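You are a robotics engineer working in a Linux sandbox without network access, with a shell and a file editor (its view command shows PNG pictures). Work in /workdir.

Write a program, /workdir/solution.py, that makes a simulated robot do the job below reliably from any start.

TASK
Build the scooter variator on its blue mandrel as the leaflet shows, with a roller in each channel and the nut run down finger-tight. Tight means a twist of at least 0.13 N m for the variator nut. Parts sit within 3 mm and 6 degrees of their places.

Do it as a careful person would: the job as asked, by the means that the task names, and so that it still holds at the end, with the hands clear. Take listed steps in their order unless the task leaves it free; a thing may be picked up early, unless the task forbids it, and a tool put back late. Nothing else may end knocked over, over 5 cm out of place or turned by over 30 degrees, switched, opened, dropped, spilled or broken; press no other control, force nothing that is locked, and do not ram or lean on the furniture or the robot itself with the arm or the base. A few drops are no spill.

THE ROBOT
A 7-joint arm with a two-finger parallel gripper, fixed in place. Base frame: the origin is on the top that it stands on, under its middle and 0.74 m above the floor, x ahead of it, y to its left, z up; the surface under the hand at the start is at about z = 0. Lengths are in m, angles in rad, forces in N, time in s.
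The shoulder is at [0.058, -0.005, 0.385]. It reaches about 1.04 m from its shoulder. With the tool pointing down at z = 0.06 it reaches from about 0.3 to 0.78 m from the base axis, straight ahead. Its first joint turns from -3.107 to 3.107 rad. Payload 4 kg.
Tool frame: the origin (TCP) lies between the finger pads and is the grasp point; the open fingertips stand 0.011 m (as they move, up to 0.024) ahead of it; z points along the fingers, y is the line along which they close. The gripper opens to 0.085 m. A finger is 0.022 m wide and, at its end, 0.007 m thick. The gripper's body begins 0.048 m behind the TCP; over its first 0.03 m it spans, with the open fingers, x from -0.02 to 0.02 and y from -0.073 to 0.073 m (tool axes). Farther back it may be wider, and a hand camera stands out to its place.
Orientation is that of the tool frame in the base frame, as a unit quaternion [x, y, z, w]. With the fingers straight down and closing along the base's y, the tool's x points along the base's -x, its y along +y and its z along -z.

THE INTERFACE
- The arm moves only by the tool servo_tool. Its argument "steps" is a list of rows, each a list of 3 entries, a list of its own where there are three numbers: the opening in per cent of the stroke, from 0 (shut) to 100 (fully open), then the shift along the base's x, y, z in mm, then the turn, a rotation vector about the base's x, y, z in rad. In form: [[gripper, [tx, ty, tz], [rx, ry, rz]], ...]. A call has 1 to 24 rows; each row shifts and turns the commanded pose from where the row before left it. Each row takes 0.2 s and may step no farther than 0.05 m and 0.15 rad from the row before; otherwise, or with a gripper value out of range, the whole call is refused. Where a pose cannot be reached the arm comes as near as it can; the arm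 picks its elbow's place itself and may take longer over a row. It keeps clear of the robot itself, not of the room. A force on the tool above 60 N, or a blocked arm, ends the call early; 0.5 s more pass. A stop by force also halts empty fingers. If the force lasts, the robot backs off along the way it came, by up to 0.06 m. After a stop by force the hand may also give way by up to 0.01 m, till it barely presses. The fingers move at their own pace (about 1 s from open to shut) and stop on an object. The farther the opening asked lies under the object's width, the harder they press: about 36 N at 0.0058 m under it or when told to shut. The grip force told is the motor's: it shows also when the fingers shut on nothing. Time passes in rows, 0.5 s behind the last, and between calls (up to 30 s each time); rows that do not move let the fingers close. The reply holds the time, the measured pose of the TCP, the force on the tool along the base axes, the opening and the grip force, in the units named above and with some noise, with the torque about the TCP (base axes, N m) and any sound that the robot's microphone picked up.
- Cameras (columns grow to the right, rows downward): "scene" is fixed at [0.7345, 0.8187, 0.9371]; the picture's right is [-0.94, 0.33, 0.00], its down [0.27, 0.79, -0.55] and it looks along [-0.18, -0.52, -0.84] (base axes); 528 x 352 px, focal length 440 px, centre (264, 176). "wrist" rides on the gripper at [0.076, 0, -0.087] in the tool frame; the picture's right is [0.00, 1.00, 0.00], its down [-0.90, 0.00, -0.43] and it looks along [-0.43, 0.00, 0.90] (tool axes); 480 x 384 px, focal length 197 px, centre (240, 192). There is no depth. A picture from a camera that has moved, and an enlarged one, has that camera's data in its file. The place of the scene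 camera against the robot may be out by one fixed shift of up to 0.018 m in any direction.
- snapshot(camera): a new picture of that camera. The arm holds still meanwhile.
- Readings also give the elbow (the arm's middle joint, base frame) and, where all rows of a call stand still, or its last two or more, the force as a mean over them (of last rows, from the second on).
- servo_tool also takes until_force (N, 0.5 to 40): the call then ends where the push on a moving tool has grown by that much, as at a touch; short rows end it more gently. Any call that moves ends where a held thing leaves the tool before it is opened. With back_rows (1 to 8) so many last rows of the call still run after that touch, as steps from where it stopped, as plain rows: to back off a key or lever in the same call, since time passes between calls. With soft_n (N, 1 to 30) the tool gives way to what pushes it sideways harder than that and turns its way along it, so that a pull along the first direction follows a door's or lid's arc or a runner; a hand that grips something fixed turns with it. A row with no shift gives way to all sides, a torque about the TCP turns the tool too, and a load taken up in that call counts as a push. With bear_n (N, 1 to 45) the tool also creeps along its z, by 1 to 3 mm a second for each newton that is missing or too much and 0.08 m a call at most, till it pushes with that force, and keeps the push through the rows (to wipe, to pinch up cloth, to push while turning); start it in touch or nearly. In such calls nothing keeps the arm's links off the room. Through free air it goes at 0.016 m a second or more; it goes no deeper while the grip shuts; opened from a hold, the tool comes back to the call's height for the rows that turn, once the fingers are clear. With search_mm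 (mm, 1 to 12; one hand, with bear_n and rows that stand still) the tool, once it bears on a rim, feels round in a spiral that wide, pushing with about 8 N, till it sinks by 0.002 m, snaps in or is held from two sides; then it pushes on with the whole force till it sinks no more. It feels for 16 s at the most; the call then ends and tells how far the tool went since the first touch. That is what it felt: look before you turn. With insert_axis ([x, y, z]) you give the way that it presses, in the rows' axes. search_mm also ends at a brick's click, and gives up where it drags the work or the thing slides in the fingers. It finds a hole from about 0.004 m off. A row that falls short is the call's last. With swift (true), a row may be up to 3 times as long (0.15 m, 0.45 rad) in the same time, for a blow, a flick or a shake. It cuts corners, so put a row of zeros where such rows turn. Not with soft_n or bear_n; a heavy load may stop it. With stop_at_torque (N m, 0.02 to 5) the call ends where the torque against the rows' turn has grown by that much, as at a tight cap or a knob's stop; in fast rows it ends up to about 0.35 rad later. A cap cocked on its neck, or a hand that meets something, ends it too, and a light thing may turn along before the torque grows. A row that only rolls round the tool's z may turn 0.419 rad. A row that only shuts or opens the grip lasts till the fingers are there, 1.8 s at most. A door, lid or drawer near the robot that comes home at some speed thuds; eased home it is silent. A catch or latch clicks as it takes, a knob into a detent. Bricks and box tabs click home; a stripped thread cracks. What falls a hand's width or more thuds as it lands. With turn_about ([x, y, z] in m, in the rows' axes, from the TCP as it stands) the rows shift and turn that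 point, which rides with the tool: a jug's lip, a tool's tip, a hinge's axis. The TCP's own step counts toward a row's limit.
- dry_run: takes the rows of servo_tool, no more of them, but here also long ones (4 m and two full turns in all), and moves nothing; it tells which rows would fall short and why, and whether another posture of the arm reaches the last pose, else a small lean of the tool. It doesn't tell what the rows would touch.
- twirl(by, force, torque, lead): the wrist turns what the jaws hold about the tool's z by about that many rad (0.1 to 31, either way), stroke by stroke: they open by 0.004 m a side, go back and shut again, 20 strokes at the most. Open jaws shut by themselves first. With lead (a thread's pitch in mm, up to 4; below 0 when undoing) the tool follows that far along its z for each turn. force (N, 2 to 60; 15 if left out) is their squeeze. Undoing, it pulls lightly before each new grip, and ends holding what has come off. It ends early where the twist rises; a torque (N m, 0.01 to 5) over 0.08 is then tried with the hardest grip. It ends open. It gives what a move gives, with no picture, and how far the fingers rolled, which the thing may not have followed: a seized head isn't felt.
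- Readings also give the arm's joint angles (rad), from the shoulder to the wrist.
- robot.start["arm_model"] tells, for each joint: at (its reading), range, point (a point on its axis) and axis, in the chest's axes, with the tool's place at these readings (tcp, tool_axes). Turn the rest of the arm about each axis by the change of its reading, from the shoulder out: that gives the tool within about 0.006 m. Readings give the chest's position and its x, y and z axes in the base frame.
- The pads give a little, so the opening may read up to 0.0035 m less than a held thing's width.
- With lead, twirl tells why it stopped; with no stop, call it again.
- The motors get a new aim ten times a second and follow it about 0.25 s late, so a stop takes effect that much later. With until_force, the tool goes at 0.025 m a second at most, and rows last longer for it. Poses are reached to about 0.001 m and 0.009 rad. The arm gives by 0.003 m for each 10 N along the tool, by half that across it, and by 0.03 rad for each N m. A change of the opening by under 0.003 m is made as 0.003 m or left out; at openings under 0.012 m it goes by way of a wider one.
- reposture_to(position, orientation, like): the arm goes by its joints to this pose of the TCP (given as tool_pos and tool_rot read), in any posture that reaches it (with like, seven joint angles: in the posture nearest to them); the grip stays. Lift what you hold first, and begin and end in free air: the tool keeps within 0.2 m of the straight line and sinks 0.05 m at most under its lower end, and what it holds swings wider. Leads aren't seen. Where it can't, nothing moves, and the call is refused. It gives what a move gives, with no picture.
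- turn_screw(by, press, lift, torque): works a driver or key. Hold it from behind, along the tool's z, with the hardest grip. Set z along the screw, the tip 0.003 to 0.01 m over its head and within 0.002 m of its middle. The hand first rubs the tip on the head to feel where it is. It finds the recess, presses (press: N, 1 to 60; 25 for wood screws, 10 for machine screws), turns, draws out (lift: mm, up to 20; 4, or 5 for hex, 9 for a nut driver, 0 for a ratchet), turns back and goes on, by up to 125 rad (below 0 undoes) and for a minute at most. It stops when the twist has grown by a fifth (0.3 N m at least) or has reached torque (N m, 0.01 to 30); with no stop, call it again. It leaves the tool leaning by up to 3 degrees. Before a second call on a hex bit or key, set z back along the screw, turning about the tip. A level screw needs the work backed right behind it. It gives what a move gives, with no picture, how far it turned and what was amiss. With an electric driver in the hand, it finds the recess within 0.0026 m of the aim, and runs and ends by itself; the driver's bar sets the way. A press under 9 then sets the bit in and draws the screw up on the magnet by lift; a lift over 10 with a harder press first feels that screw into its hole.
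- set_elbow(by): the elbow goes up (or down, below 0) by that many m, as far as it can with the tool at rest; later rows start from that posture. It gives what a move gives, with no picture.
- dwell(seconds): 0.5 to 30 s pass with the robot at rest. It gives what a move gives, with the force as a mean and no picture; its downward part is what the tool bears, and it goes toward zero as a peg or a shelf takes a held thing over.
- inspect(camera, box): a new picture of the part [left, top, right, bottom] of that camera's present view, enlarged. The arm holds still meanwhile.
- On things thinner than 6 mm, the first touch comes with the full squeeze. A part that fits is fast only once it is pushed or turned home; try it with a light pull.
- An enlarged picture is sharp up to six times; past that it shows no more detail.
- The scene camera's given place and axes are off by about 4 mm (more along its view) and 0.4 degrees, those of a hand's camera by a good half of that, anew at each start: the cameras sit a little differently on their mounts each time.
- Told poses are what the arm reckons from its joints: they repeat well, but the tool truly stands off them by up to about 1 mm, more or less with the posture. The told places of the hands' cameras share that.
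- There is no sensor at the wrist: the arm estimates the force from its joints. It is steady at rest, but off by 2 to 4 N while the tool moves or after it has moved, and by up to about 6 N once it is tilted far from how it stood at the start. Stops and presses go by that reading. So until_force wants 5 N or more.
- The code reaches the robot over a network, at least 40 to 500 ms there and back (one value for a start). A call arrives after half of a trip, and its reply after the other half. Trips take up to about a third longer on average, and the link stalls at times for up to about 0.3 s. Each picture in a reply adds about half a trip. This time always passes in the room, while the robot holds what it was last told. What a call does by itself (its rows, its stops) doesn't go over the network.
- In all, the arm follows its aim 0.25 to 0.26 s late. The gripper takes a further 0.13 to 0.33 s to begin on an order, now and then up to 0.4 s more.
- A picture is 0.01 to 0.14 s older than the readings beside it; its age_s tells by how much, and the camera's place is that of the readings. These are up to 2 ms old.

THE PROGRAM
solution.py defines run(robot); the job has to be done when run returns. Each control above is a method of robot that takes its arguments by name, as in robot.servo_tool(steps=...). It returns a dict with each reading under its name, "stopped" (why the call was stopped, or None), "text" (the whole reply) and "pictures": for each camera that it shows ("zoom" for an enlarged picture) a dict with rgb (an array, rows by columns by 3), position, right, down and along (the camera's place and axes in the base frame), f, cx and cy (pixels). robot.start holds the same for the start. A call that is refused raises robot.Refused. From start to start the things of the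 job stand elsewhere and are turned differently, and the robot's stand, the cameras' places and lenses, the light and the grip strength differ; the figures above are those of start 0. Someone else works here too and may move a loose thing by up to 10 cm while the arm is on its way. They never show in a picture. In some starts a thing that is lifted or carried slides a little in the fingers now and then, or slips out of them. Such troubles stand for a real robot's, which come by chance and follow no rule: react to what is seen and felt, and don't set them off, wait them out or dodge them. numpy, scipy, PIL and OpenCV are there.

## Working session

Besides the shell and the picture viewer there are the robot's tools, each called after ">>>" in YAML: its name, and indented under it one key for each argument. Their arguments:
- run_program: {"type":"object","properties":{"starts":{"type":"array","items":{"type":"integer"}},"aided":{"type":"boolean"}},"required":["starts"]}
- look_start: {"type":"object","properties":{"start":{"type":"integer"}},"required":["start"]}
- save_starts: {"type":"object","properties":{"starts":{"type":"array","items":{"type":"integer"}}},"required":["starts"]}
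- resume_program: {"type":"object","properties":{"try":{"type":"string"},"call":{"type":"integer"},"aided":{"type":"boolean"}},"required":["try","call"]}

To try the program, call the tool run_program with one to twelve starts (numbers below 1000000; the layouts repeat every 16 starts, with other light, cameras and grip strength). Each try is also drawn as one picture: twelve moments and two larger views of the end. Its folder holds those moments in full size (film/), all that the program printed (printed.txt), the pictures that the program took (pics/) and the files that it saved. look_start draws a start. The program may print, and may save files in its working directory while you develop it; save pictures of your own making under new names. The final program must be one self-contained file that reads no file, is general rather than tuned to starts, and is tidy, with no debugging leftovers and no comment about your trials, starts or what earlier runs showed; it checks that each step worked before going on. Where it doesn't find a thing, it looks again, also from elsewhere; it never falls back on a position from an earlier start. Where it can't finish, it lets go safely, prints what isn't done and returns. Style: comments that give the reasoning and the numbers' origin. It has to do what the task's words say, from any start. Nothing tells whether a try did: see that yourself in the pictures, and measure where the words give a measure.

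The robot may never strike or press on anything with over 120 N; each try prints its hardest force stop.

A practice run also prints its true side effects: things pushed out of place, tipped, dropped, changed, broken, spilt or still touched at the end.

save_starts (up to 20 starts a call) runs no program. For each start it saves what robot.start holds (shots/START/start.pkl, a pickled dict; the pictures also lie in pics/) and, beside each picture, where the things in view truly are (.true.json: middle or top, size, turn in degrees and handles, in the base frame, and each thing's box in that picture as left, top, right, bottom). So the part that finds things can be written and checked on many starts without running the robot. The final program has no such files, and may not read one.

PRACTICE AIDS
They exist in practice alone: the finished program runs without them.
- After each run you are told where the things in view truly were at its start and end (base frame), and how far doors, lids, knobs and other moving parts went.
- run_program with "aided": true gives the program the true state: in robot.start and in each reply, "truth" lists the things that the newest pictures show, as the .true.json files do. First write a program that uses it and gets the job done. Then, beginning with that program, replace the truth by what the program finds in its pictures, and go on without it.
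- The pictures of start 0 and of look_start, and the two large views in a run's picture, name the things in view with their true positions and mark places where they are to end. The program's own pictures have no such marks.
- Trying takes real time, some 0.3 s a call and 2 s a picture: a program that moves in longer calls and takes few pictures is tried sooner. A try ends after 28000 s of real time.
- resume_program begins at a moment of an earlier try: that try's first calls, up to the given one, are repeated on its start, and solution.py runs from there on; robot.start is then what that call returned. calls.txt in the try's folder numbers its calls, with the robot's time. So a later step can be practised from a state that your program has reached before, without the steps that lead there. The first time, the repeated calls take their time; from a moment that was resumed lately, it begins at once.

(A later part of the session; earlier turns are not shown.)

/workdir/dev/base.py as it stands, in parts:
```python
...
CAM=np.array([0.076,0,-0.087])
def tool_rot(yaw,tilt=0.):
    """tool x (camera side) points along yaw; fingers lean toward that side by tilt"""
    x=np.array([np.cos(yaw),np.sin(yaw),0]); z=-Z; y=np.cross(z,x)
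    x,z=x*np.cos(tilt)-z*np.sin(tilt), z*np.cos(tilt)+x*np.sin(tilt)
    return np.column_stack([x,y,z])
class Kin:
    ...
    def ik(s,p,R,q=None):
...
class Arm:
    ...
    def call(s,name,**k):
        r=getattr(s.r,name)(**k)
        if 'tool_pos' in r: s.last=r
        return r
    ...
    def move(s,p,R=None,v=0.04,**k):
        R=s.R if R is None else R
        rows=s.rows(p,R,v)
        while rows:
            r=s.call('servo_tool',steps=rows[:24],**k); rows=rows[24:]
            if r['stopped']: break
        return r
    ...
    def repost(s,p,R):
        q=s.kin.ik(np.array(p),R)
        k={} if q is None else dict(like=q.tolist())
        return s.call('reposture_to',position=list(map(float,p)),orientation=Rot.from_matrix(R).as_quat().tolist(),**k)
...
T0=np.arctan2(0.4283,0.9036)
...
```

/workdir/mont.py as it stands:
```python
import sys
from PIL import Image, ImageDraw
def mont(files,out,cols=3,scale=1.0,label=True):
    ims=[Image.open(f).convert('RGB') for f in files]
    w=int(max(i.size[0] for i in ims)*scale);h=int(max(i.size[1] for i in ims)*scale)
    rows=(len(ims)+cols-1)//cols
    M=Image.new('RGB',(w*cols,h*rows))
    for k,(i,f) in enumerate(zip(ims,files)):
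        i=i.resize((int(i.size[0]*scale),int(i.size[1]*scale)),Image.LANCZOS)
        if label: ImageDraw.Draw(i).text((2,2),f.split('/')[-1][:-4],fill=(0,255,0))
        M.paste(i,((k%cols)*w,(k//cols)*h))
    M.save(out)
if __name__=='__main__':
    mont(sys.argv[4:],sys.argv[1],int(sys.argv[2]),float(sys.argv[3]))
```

View /workdir/pics/a.png

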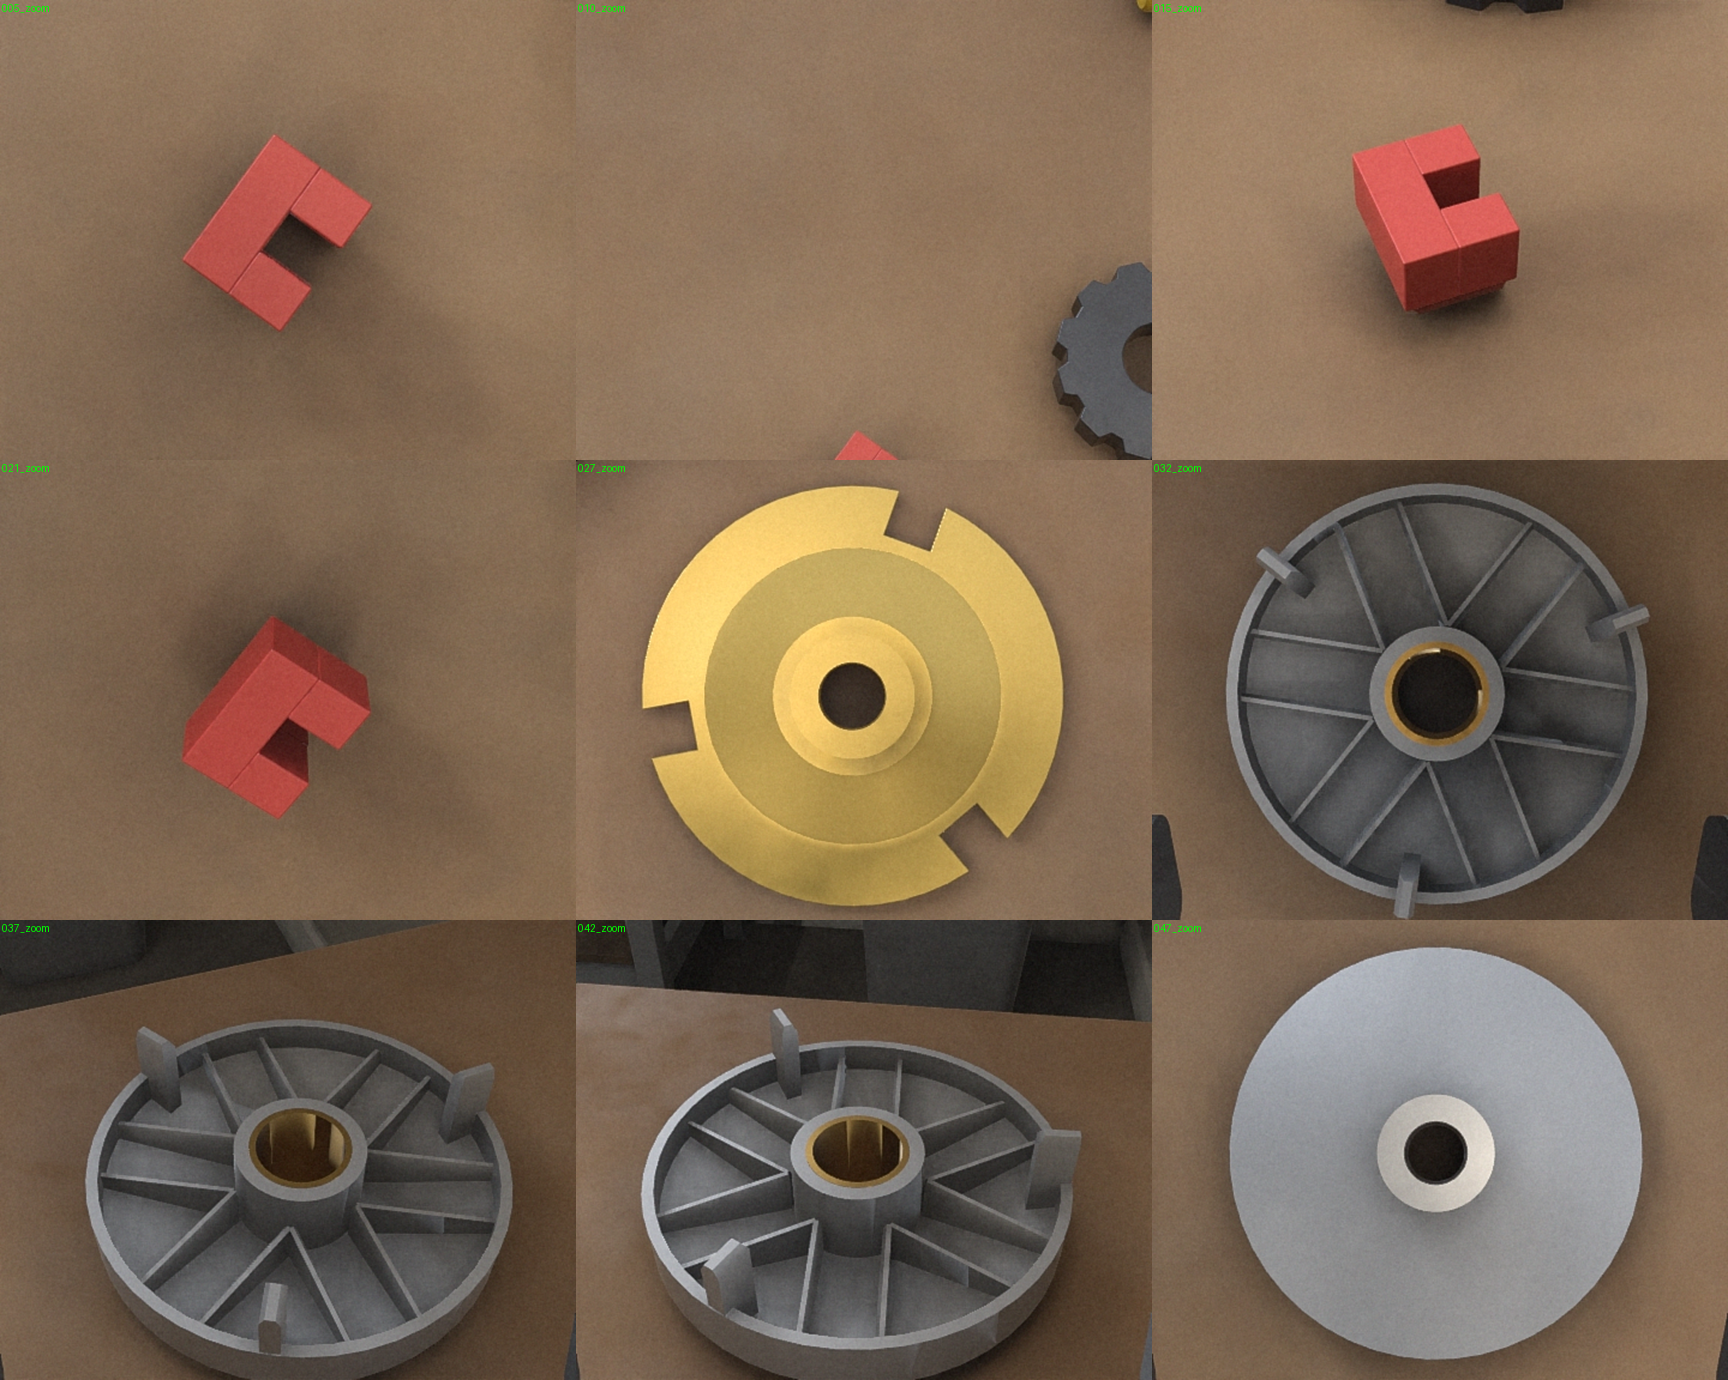

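View /workdir/pics/b.png

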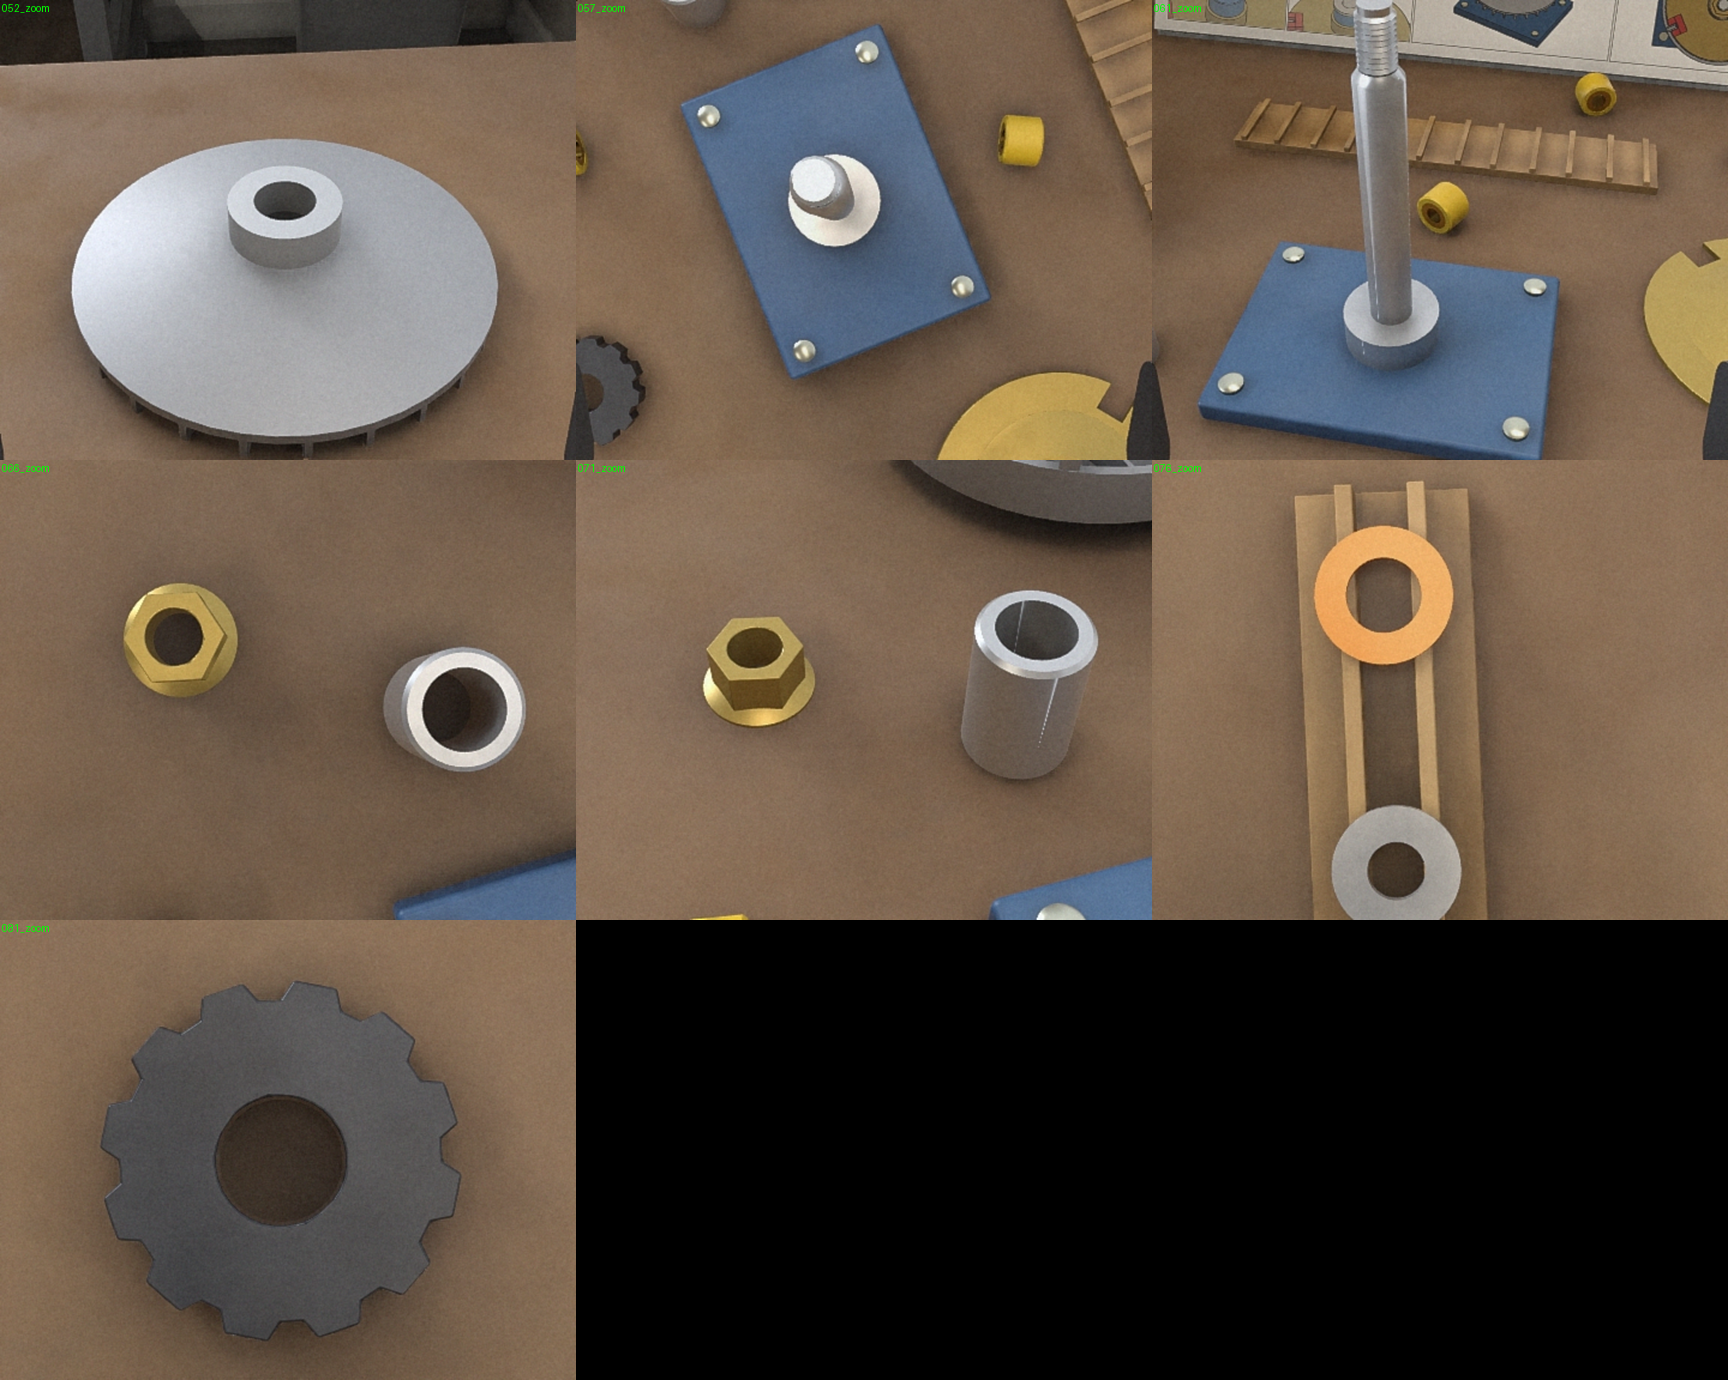

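```bash
cd /workdir; cat > dev/e3.py <<'E'
def view2(a,P,yaw,obl,dist,rad):
    R=tool_rot(yaw,T0+obl); al=R@np.array([-np.sin(T0),0,np.cos(T0)])
    p=np.array(P)-al*dist-R@CAM
    if a.kin.ik(p,R) is None: print('no ik',P,yaw,obl); return
    if a.p[2]<0.25: a.move([a.p[0],a.p[1],0.25])
    try: a.repost([p[0],p[1],max(p[2],0.25)],R)
    except Exception as e: print(e); return
    r=a.move(p,R); print(np.round(a.p-p,4),r['stopped'])
    r=196.7*rad/dist; r=max(r,32)
    return a.call('inspect',camera='wrist',box=[int(240-1.25*r),max(0,int(192-r)),int(240+1.25*r),min(384,int(192+r))])
def run(robot):
    a=Arm(robot)
    view2(a,[0.458,0.319,0.008],0.6+2.6,-1.2,0.19,0.02)
    view2(a,[0.458,0.319,0.008],0.6+1.1,-1.2,0.19,0.02)
    view2(a,[0.554,0.08,0.008],0.2+2.7,-1.1,0.22,0.05)
    view2(a,[0.64,0.208,0.125],0.3+2.7,-1.3,0.19,0.02)
    view2(a,[0.64,0.208,0.07],0.3+2.7,-1.2,0.25,0.08)
    view2(a,[0.808,0.336,0.02],0.45-2.6,-1.15,0.25,0.05)
    view2(a,[0.333,0.069,0.01],0.2,-0.6,0.18,0.02)
    view2(a,[0.44,0.18,0.015],0.4,-0.9,0.22,0.05)
    view2(a,[0.675,0.362,0.007],0.5-2.4,-1.15,0.19,0.02)
    view2(a,[0.45,-0.25,0.0],-0.5,-0.1,0.5,0.48)
    view2(a,[0.2,0.05,0.0],0.3,-0.6,0.5,0.48)
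    view2(a,[0.75,0.0,0.0],0.0,0,0.5,0.48)
    view2(a,[0.72,-0.1,0.06],3.14-0.45,-0.9,0.3,0.07)
E
cat dev/base.py dev/e3.py > solution.py
```

```text
(no output)
```

>>> run_program:
  starts: [1]

```text
start 1: the program ran to its end; ended at 111 s after 48 calls; force stops 1, the hardest at 60 N; side effects: none; picture: runs/007_start1/film.png
truly, at the start (base frame, m): starter dog middle [0.52, 0.28, 0.005], turned -23.0 degrees; finned drive face middle [0.619, 0.505, 0.016], turned -105.0 degrees; copper shim middle [0.456, 0.199, 0.015], turned -154.0 degrees; long drive boss middle [0.689, 0.303, 0.018], turned 172.0 degrees; sliding face middle [0.808, 0.336, 0.021], turned -133.0 degrees; roller weight middle [0.635, -0.004, 0.01], turned 52.0 degrees; roller weight middle [0.553, -0.144, 0.01], turned -134.0 degrees; roller weight middle [0.607, 0.328, 0.01], turned -145.0 degrees; roller weight middle [0.446, 0.061, 0.01], turned -168.0 degrees; roller weight middle [0.686, 0.155, 0.01], turned 18.0 degrees; roller weight middle [0.72, 0.027, 0.01], turned 61.0 degrees; ramp plate middle [0.554, 0.08, 0.009], turned 142.0 degrees; slide guide middle [0.458, 0.319, 0.008], turned -92.0 degrees; slide guide middle [0.349, 0.133, 0.008], turned -169.0 degrees; slide guide middle [0.544, -0.052, 0.008], turned -152.0 degrees; spacer collar middle [0.333, 0.069, 0.006], turned 176.0 degrees
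truly, at the end (base frame, m): starter dog middle [0.52, 0.28, 0.005], turned -23.0 degrees; finned drive face middle [0.619, 0.505, 0.016], turned -105.0 degrees; copper shim middle [0.456, 0.199, 0.015], turned -154.0 degrees; long drive boss middle [0.689, 0.303, 0.018], turned 172.0 degrees; sliding face middle [0.808, 0.336, 0.021], turned -133.0 degrees; roller weight middle [0.635, -0.004, 0.01], turned 52.0 degrees; roller weight middle [0.553, -0.144, 0.01], turned -134.0 degrees; roller weight middle [0.607, 0.328, 0.01], turned -145.0 degrees; roller weight middle [0.446, 0.061, 0.01], turned -168.0 degrees; roller weight middle [0.686, 0.155, 0.01], turned 18.0 degrees; roller weight middle [0.72, 0.027, 0.01], turned 61.0 degrees; ramp plate middle [0.554, 0.08, 0.009], turned 142.0 degrees; slide guide middle [0.458, 0.319, 0.008], turned -92.0 degrees; slide guide middle [0.349, 0.133, 0.008], turned -169.0 degrees; slide guide middle [0.544, -0.052, 0.008], turned -152.0 degrees; spacer collar middle [0.333, 0.069, 0.006], turned 176.0 degrees
[-0.0004 -0.0008  0.0001] None
[-0.0007  0.0003 -0.0001] None
[0.0007 0.0011 0.    ] None
[-0.0002  0.0004 -0.0004] None
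[-0.0003 -0.0004 -0.0004] None
[-0.0004 -0.0006  0.    ] None
[ 0.0005  0.0001 -0.0002] None
[0.0002 0.0001 0.0001] None
[-0.0002  0.0009  0.0221] stopped in row 5: the force on the tool passed its limit at 60 N (the readings are from after the stop); the commanded pose is now the measured one
[-0.0003 -0.0008  0.0001] None
[-0.0002 -0.      0.0002] None
[-0.0001 -0.0001  0.0001] None
[ 0.0002  0.0003 -0.0007] None
```

```bash
cd /workdir; ls runs/007_start1/pics/*zoom.png | xargs -n1 basename | tr '\n' ' '; F=(runs/007_start1/pics/*zoom.png); python3 mont.py pics/a.png 3 1.1 ${F[@]:0:9}; python3 mont.py pics/b.png 2 1.4 ${F[@]:9:4}
```

```text
004_zoom.png 009_zoom.png 014_zoom.png 019_zoom.png 024_zoom.png 029_zoom.png 034_zoom.png 039_zoom.png 044_zoom.png 049_zoom.png 053_zoom.png 057_zoom.png 061_zoom.png 
```

View /workdir/pics/a.png

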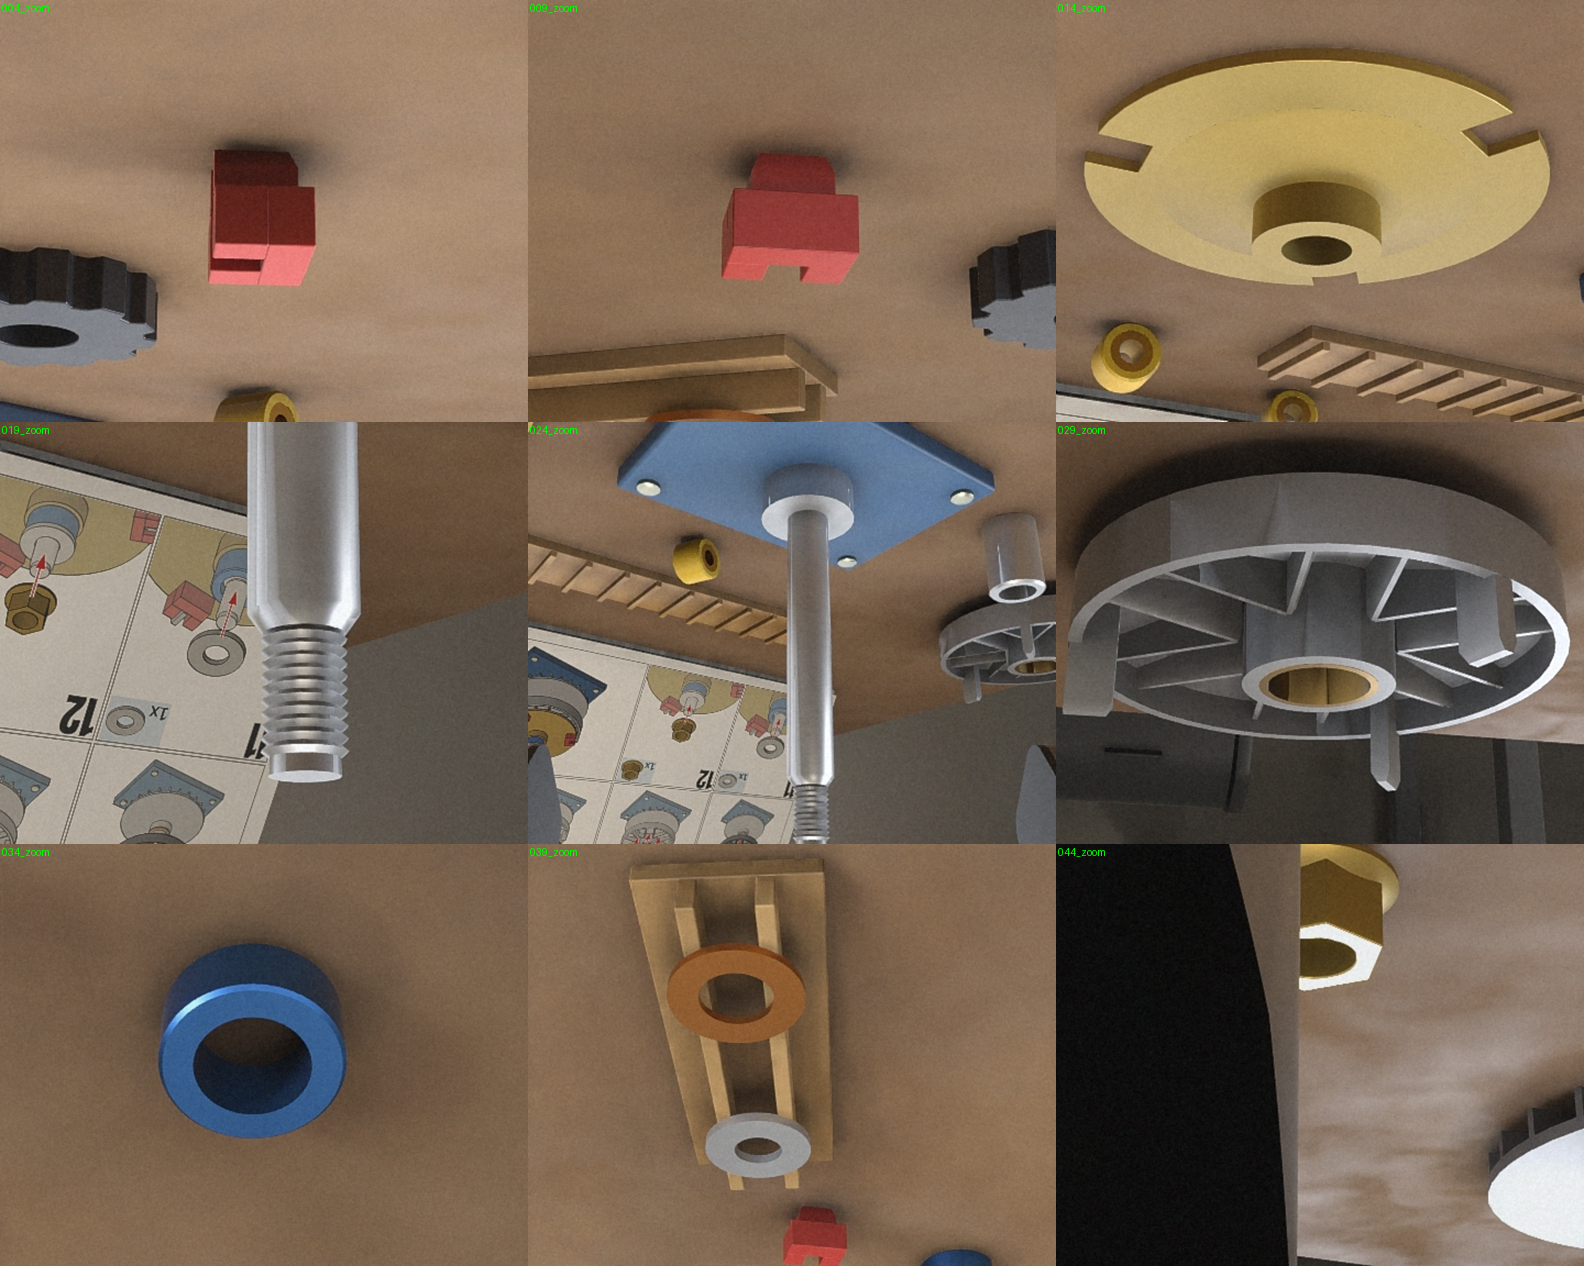

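View /workdir/pics/b.png

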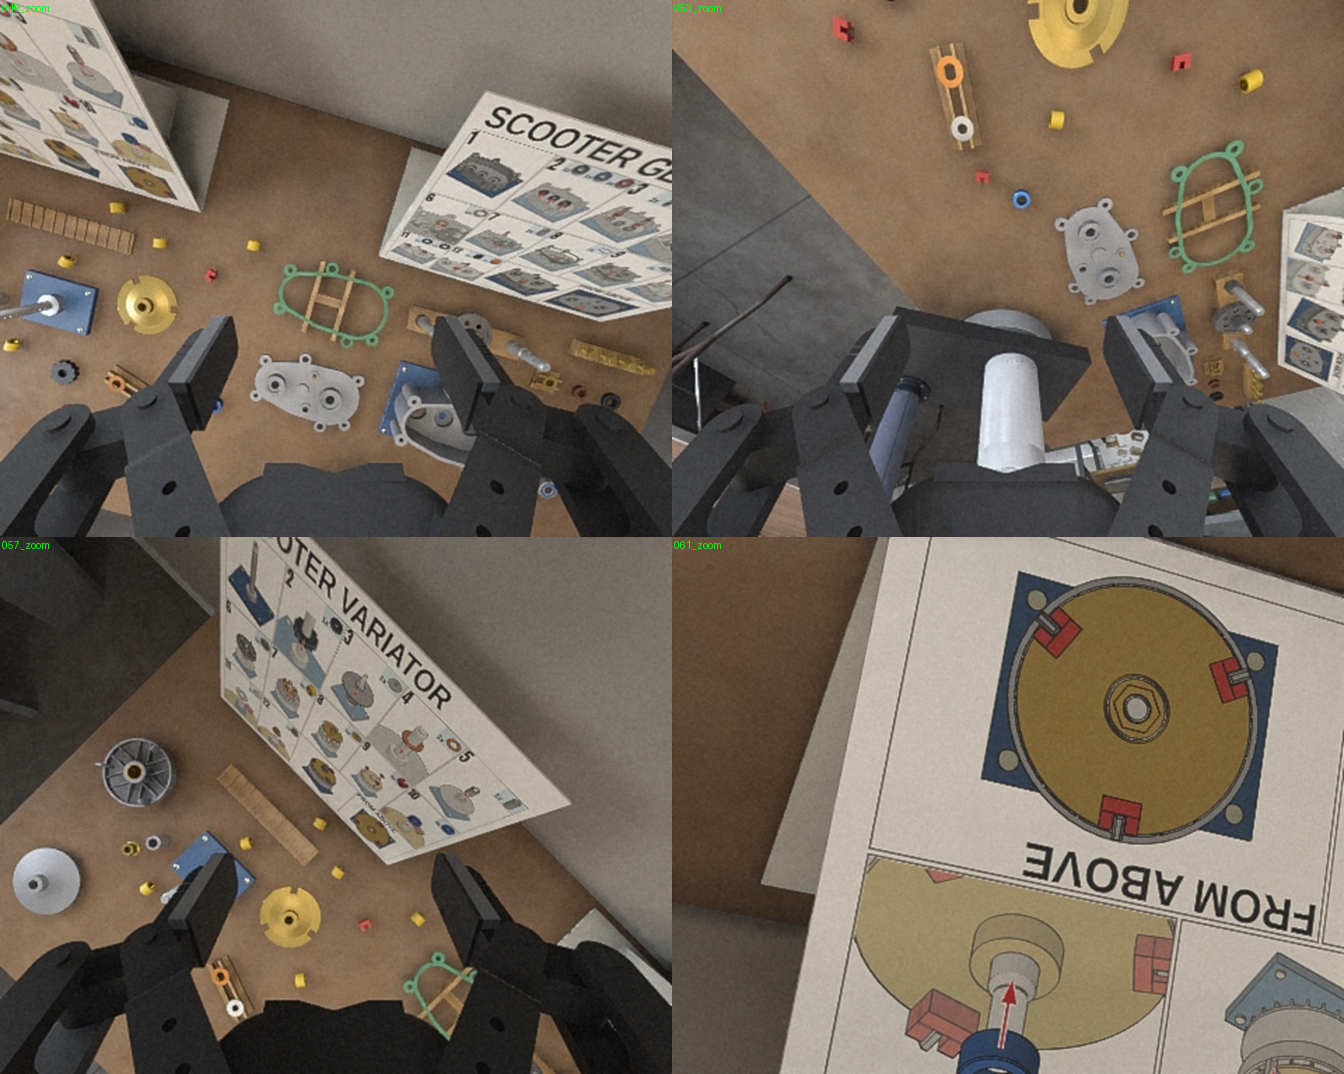

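```bash
cd /workdir
cat > dev/meas.py <<'E'
import json,numpy as np,cv2
from PIL import Image
from scipy.optimize import least_squares
def load(path):
    j=json.load(open(path+'.json')); d={k:(np.array(v) if isinstance(v,list) else v) for k,v in j.items()}
    d['rgb']=np.array(Image.open(path+'.png').convert('RGB')); return d
def ray(p,u):
    return p['along']+p['right']*(u[0]-p['cx'])/p['f']+p['down']*(u[1]-p['cy'])/p['f']
def onz(p,u,z):
    r=ray(p,u); return p['position']+r*(z-p['position'][2])/r[2]
def onaxis(p,u,xy):
    "height and signed lateral distance where the ray passes a vertical axis"
    r=ray(p,u); o=p['position']; t=(np.array(xy)-o[:2])@r[:2]/(r[:2]@r[:2]); q=o+t*r
    h=r[:2]/np.linalg.norm(r[:2]); d=q[:2]-xy
    return round(q[2]*1e3,2), round((h[0]*d[1]-h[1]*d[0])*1e3,2)
def proj(pic,P):
    d=np.asarray(P)-pic['position']; z=d@pic['along']
    return np.stack([pic['cx']+pic['f']*(d@pic['right'])/z,pic['cy']+pic['f']*(d@pic['down'])/z],-1)
def circ(c,r,z,a0=0,a1=360,n=72):
    a=np.radians(np.linspace(a0,a1,n)); return np.c_[c[0]+r*np.cos(a),c[1]+r*np.sin(a),np.full(n,z)]
def draw(p,curves,s=2):
    im=cv2.resize(p['rgb'],None,fx=s,fy=s,interpolation=cv2.INTER_CUBIC)
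    for c in curves:
        for u in proj(p,c)*s-0.5: cv2.circle(im,(int(round(u[0])),int(round(u[1]))),1,(0,255,0),-1)
    return im
def edges(p,P,reach):
    u=proj(p,P); t=np.gradient(u,axis=0); t/=np.linalg.norm(t,axis=1)[:,None]; n=np.c_[-t[:,1],t[:,0]]
    s=np.arange(-reach-1,reach+1.01,0.5)
    im=cv2.GaussianBlur(p['rgb'].astype(np.float32),(0,0),0.7)
    q=(u[:,None]+s[None,:,None]*n[:,None]-0.5).astype(np.float32)
    v=cv2.remap(im,q[...,0],q[...,1],cv2.INTER_LINEAR,borderMode=cv2.BORDER_REPLICATE)
    g=np.linalg.norm(v[:,2:]-v[:,:-2],axis=2); s=s[1:-1]
    k=np.argmax(g[:,1:-1]*np.exp(-0.5*(s[1:-1]/reach)**2),1)+1; i=np.arange(len(k))
    a,b,c=g[i,k-1],g[i,k],g[i,k+1]; d=s[k]+0.5*np.clip(0.5*(a-c)/np.minimum(a-2*b+c,-1e-6),-1,1)
    return u+n*d[:,None],n,(b>6)&(b>=a)&(b>=c)
def fit(pics,model,x0,reaches=(10,6,4,3,2)):
    "model(x,k)-> list of curves for picture k"
    x=np.array(x0,float)
    for R in reaches:
        E=[[edges(p,c,R) for c in model(x,k)] for k,p in enumerate(pics)]
        def res(x):
            return np.concatenate([np.sum((proj(p,c)-e[0])*e[1],1)[e[2]] for k,p in enumerate(pics) for c,e in zip(model(x,k),E[k])]+[(x-x0)*0.02])
        s=least_squares(res,x,loss='cauchy',f_scale=R/5); x=s.x
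    return x,np.median(np.abs(s.fun))
E
cat > dev/m1.py <<'E'
from meas import *
A=lambda n:load(f'/workdir/runs/006_start1/pics/{n:03d}_zoom'); B=lambda n:load(f'/workdir/runs/007_start1/pics/{n:03d}_zoom')
np.set_printoptions(precision=4,suppress=True)
# screws of the mandrel in three views -> camera offset + points
V=[(A(57),[(709-576,116),(866-576,52),(962-576,287),(804-576,351)],1.2),
   (A(61),[(1231-1152,383),(1293-1152,255),(1535-1152,287),(1516-1152,429)],1.2),
   (B(24),[(962-528,497-422),(847-528,562-422),None,(648-528,488-422)],1.1)]
for p,U,s in V: print([None if u is None else onz(p,np.array(u)/s,0.009)[:2] for u in U],p['position'])
E
cd dev; python3 m1.py
```

```text
[array([0.6428, 0.2781]), array([0.6922, 0.2285]), array([0.6182, 0.1543]), array([0.5684, 0.2043])] [0.6253 0.1996 0.3291]
[array([0.646 , 0.2785]), array([0.6954, 0.2291]), array([0.6214, 0.1549]), array([0.5717, 0.2046])] [0.4571 0.3148 0.2381]
[array([0.6503, 0.2762]), array([0.7014, 0.2253]), None, array([0.6257, 0.1501])] [0.4088 0.2402 0.1607]
```

```bash
cd /workdir/dev; cat > m1.py <<'E'
from meas import *
from scipy.spatial.transform import Rotation as Rot
A=lambda n:load(f'/workdir/runs/006_start1/pics/{n:03d}_zoom'); B=lambda n:load(f'/workdir/runs/007_start1/pics/{n:03d}_zoom')
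np.set_printoptions(precision=4,suppress=True,linewidth=200)
def fix(p,e):
    p=dict(p); C=np.column_stack([p['right'],p['down'],p['along']])
    p['position']=p['position']+C@e[:3]; C=C@Rot.from_rotvec(e[3:]).as_matrix()
    p['right'],p['down'],p['along']=C.T; return p
O=[] # pic, point id, pixel
def add(p,s,off,D):
    for k,u in D.items(): O.append((p,k,(np.array(u)-off+0.5)/s))
add(A(57),1.2,(576,0),dict(s0=(709,116),s1=(866,52),s2=(962,287),s3=(804,351),tip=(814,181),sh=(834.5,200)))
add(A(61),1.2,(1152,0),dict(s0=(1231,383),s1=(1293,255),s2=(1535,287),s3=(1516,429),sh=(1391.5,312)))
add(B(24),1.1,(528,422),dict(s0=(962,497),s1=(847,562),s3=(648,488),sh=(808,516.5)))
add(B(19),1.1,(0,422),dict(tip=(305.5,775.5)))
add(A(5),1.2,(0,0),dict(g0=(275,135),g1=(372,205),g2=(280,330),g3=(183,260)))
add(A(15),1.2,(1152,0),dict(g0=(1354,155),g1=(1462,125),g2=(1520,230),g3=(1405,264)))
add(A(21),1.2,(0,460),dict(g0=(273,650),g1=(370,711),g2=(279,818),g3=(182,759)))
add(B(4),1.1,(0,0),dict(g2=(214,245),g3=(315,245),g0=(301,285),g1=(210,284)))
add(B(9),1.1,(528,0),dict(g3=(729,251),g0=(858,255),g1=(843,284),g2=(722,278)))
ids=sorted({o[1] for o in O})
x0=np.r_[np.zeros(6),np.concatenate([onz(*[(o[0],o[2]) for o in O if o[1]==k][0],{'t':0.14,'g':0.016,'s':0.01}[k[0]]) for k in ids])]
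def res(x):
    return np.concatenate([proj(fix(p,x[:6]),x[6:].reshape(-1,3)[ids.index(k)])-u for p,k,u in O]+[x[:3]/0.003,x[3:6]/0.004])
s=least_squares(res,x0,loss='soft_l1'); E=s.x[:6]
if __name__=='__main__':
    print(E, np.abs(s.fun).mean()); 
    for k,P in zip(ids,s.x[6:].reshape(-1,3)): print(k,P)
    print(np.round(s.fun,1))
E
python3 m1.py
```

```text
[ 0.0003 -0.001  -0.0026  0.0018  0.0038 -0.0028] 2.530659169457766
g0 [0.4667 0.3255 0.016 ]
g1 [0.4665 0.3117 0.0159]
g2 [0.4483 0.3121 0.016 ]
g3 [0.4487 0.3261 0.016 ]
s0 [0.6447 0.2775 0.0104]
s1 [0.6943 0.2278 0.0108]
s2 [0.6203 0.1533 0.0109]
s3 [0.5756 0.2022 0.0445]
sh [0.6327 0.2154 0.0218]
tip [0.6324 0.2155 0.1469]
[ -0.1  -0.3   0.   -0.1  -0.1  -0.2   0.8   1.6  -0.7  -0.3  -0.1  -0.2   0.2   0.5   0.3  -0.1   0.2  -0.   -0.1 -61.3  -0.1   0.6  -0.2   0.3   0.3  -0.1  87.2  -1.   -0.4   0.4  -0.4  -0.   -0.5
   0.8  -0.3  -0.1   0.2   1.1  -0.3   0.3   0.4  -0.3  -0.4  -0.6   0.6  -0.3   0.5   0.3  -1.   -0.3  -0.   -0.2  -0.3  -0.   -0.    0.5   1.1   0.4   0.    2.8  -1.7   2.1  -1.3   0.6   4.7  -4.6
   1.2  -1.6  -1.3  -1.4   1.   -0.9   0.1  -0.3  -0.9   0.4   0.9  -0.7]
```

```bash
cd /workdir/dev; sed -i 's/s3=(648,488)/s2=(648,488)/' m1.py; python3 m1.py | head -11; cat > m2.py <<'E'
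from m1 import *
import m1
A=lambda n:fix(m1.A(n),E); B=lambda n:fix(m1.B(n),E)
out=[]
def rings(name,pics,c,RZ,arcs=None,reaches=(8,5,3,2)):
    "free centre per picture, free r,z per ring"
    n=len(pics); x0=np.r_[np.tile(np.array(c)*1e3,n),np.ravel(RZ)]
    def model(x,k):
        cc=x[2*k:2*k+2]/1e3*0.3+0.7*x[:2*n].reshape(-1,2).mean(0)/1e3 if False else x[:2]/1e3
        return [circ(cc,r/1e3,z/1e3) for r,z in x[2*n:].reshape(-1,2)]
    x,m=fit(pics,model,x0,reaches); print(name,x[:2].round(2),x[2*n:].reshape(-1,2).round(2).tolist(),round(m,2))
    for k,p in enumerate(pics): out.append(draw(p,model(x,k),1))
    return x[:2]/1e3
if __name__=='__main__':
    rings('finned',[A(47),A(52)],(0.619,0.505),[(58,10),(15,31),(8.2,31)])
    rings('ramp',[A(27),B(14)],(0.554,0.08),[(54,9),(15,17),(8.2,17)])
    c=rings('slide',[A(32),A(37),A(42),B(29)],(0.808,0.336),[(58,22),(55,22),(17,28),(13.7,28),(12.2,28)],reaches=(5,4,3,2))
    rings('boss',[A(66),A(71)],(0.689,0.303),[(11,35),(8.2,35)],reaches=(5,3,2))
    rings('nut',[A(66),A(71)],(0.675,0.362),[(6,14)])
    rings('shim',[A(76),B(39)],(0.456,0.199),[(15,16),(8.2,16)],reaches=(5,3,2))
    w=onz(A(76),((1396.5-1152)/1.2,(870.5-460)/1.2),0.0165); print(w)
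    rings('washer',[A(76),B(39)],w[:2],[(14,16.5),(6.2,16.5)],reaches=(5,3,2))
    rings('dog',[A(81)],(0.52,0.28),[(8.2,10)])
    rings('collar',[B(34)],(0.333,0.069),[(12,12),(8.2,12)],reaches=(8,5,3,2))
    ax=np.array([0.6325,0.2154])
    rings('shoulder',[A(57),A(61),B(24)],ax,[(16,22)],reaches=(5,3,2))
    rings('tip',[A(57),B(19)],ax,[(5,147)],reaches=(5,3,2))
    p=B(19)
    for u in [(269,776),(343,776),(263,756),(349,756),(261,628),(348,628),(247,602),(361,606),(247,430),(357,430),(262,645),(263,660),(263,743)]: print(u,onaxis(p,((u[0]+.5)/1.1,(u[1]-422+.5)/1.1),ax))
    while len(out)%5: out.append(out[0]*0)
    Image.fromarray(np.vstack([np.hstack(out[i:i+5]) for i in range(0,len(out),5)])).resize((1800,int(len(out)/5*288))).save('../pics/a.png')
E
python3 m2.py
```

```text
[ 0.0003 -0.001  -0.0018  0.0019  0.0037 -0.0024] 0.5958924358711515
g0 [0.4666 0.3255 0.016 ]
g1 [0.4664 0.3117 0.0159]
g2 [0.4484 0.3121 0.016 ]
g3 [0.4487 0.3261 0.0159]
s0 [0.6447 0.2773 0.0106]
s1 [0.6942 0.2277 0.011 ]
s2 [0.6203 0.1533 0.011 ]
s3 [0.5705 0.2033 0.0109]
sh [0.6326 0.2154 0.0219]
tip [0.6323 0.2155 0.1468]
finned [618.59 505.34] [[58.48, 9.62], [15.16, 30.8], [8.16, 30.84]] 0.08
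ramp [553.06  80.11] [[53.24, 7.29], [15.14, 16.83], [8.16, 16.88]] 0.15
slide [808.23 336.36] [[58.04, 22.3], [55.59, 24.27], [17.2, 28.61], [13.34, 29.68], [12.77, 28.63]] 0.65
boss [688.68 303.04] [[11.12, 35.31], [8.19, 35.32]] 0.2
nut [674.1  362.15] [[6.35, 12.77]] 0.28
shim [455.33 199.05] [[15.15, 16.02], [8.27, 16.04]] 0.12
[0.4012 0.1728 0.0165]
washer [401.01 172.79] [[14.17, 16.67], [6.29, 16.69]] 0.15
dog [519.02 280.52] [[8.49, 10.02]] 0.21
collar [332.65  69.47] [[12.53, 12.13], [8.25, 12.1]] 0.07
shoulder [632.42 215.39] [[18.21, 23.62]] 0.18
tip [632.78 215.68] [[5.34, 146.87]] 0.23
(269, 776) (np.float64(146.86), np.float64(-4.89))
(343, 776) (np.float64(146.88), np.float64(5.26))
(263, 756) (np.float64(144.09), np.float64(-5.72))
(349, 756) (np.float64(144.12), np.float64(6.12))
(261, 628) (np.float64(125.78), np.float64(-6.06))
(348, 628) (np.float64(125.85), np.float64(6.24))
(247, 602) (np.float64(121.98), np.float64(-8.07))
(361, 606) (np.float64(122.67), np.float64(8.12))
(247, 430) (np.float64(95.48), np.float64(-8.24))
(357, 430) (np.float64(95.65), np.float64(7.99))
(262, 645) (np.float64(128.27), np.float64(-5.91))
(263, 660) (np.float64(130.45), np.float64(-5.76))
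(263, 743) (np.float64(142.27), np.float64(-5.72))
```

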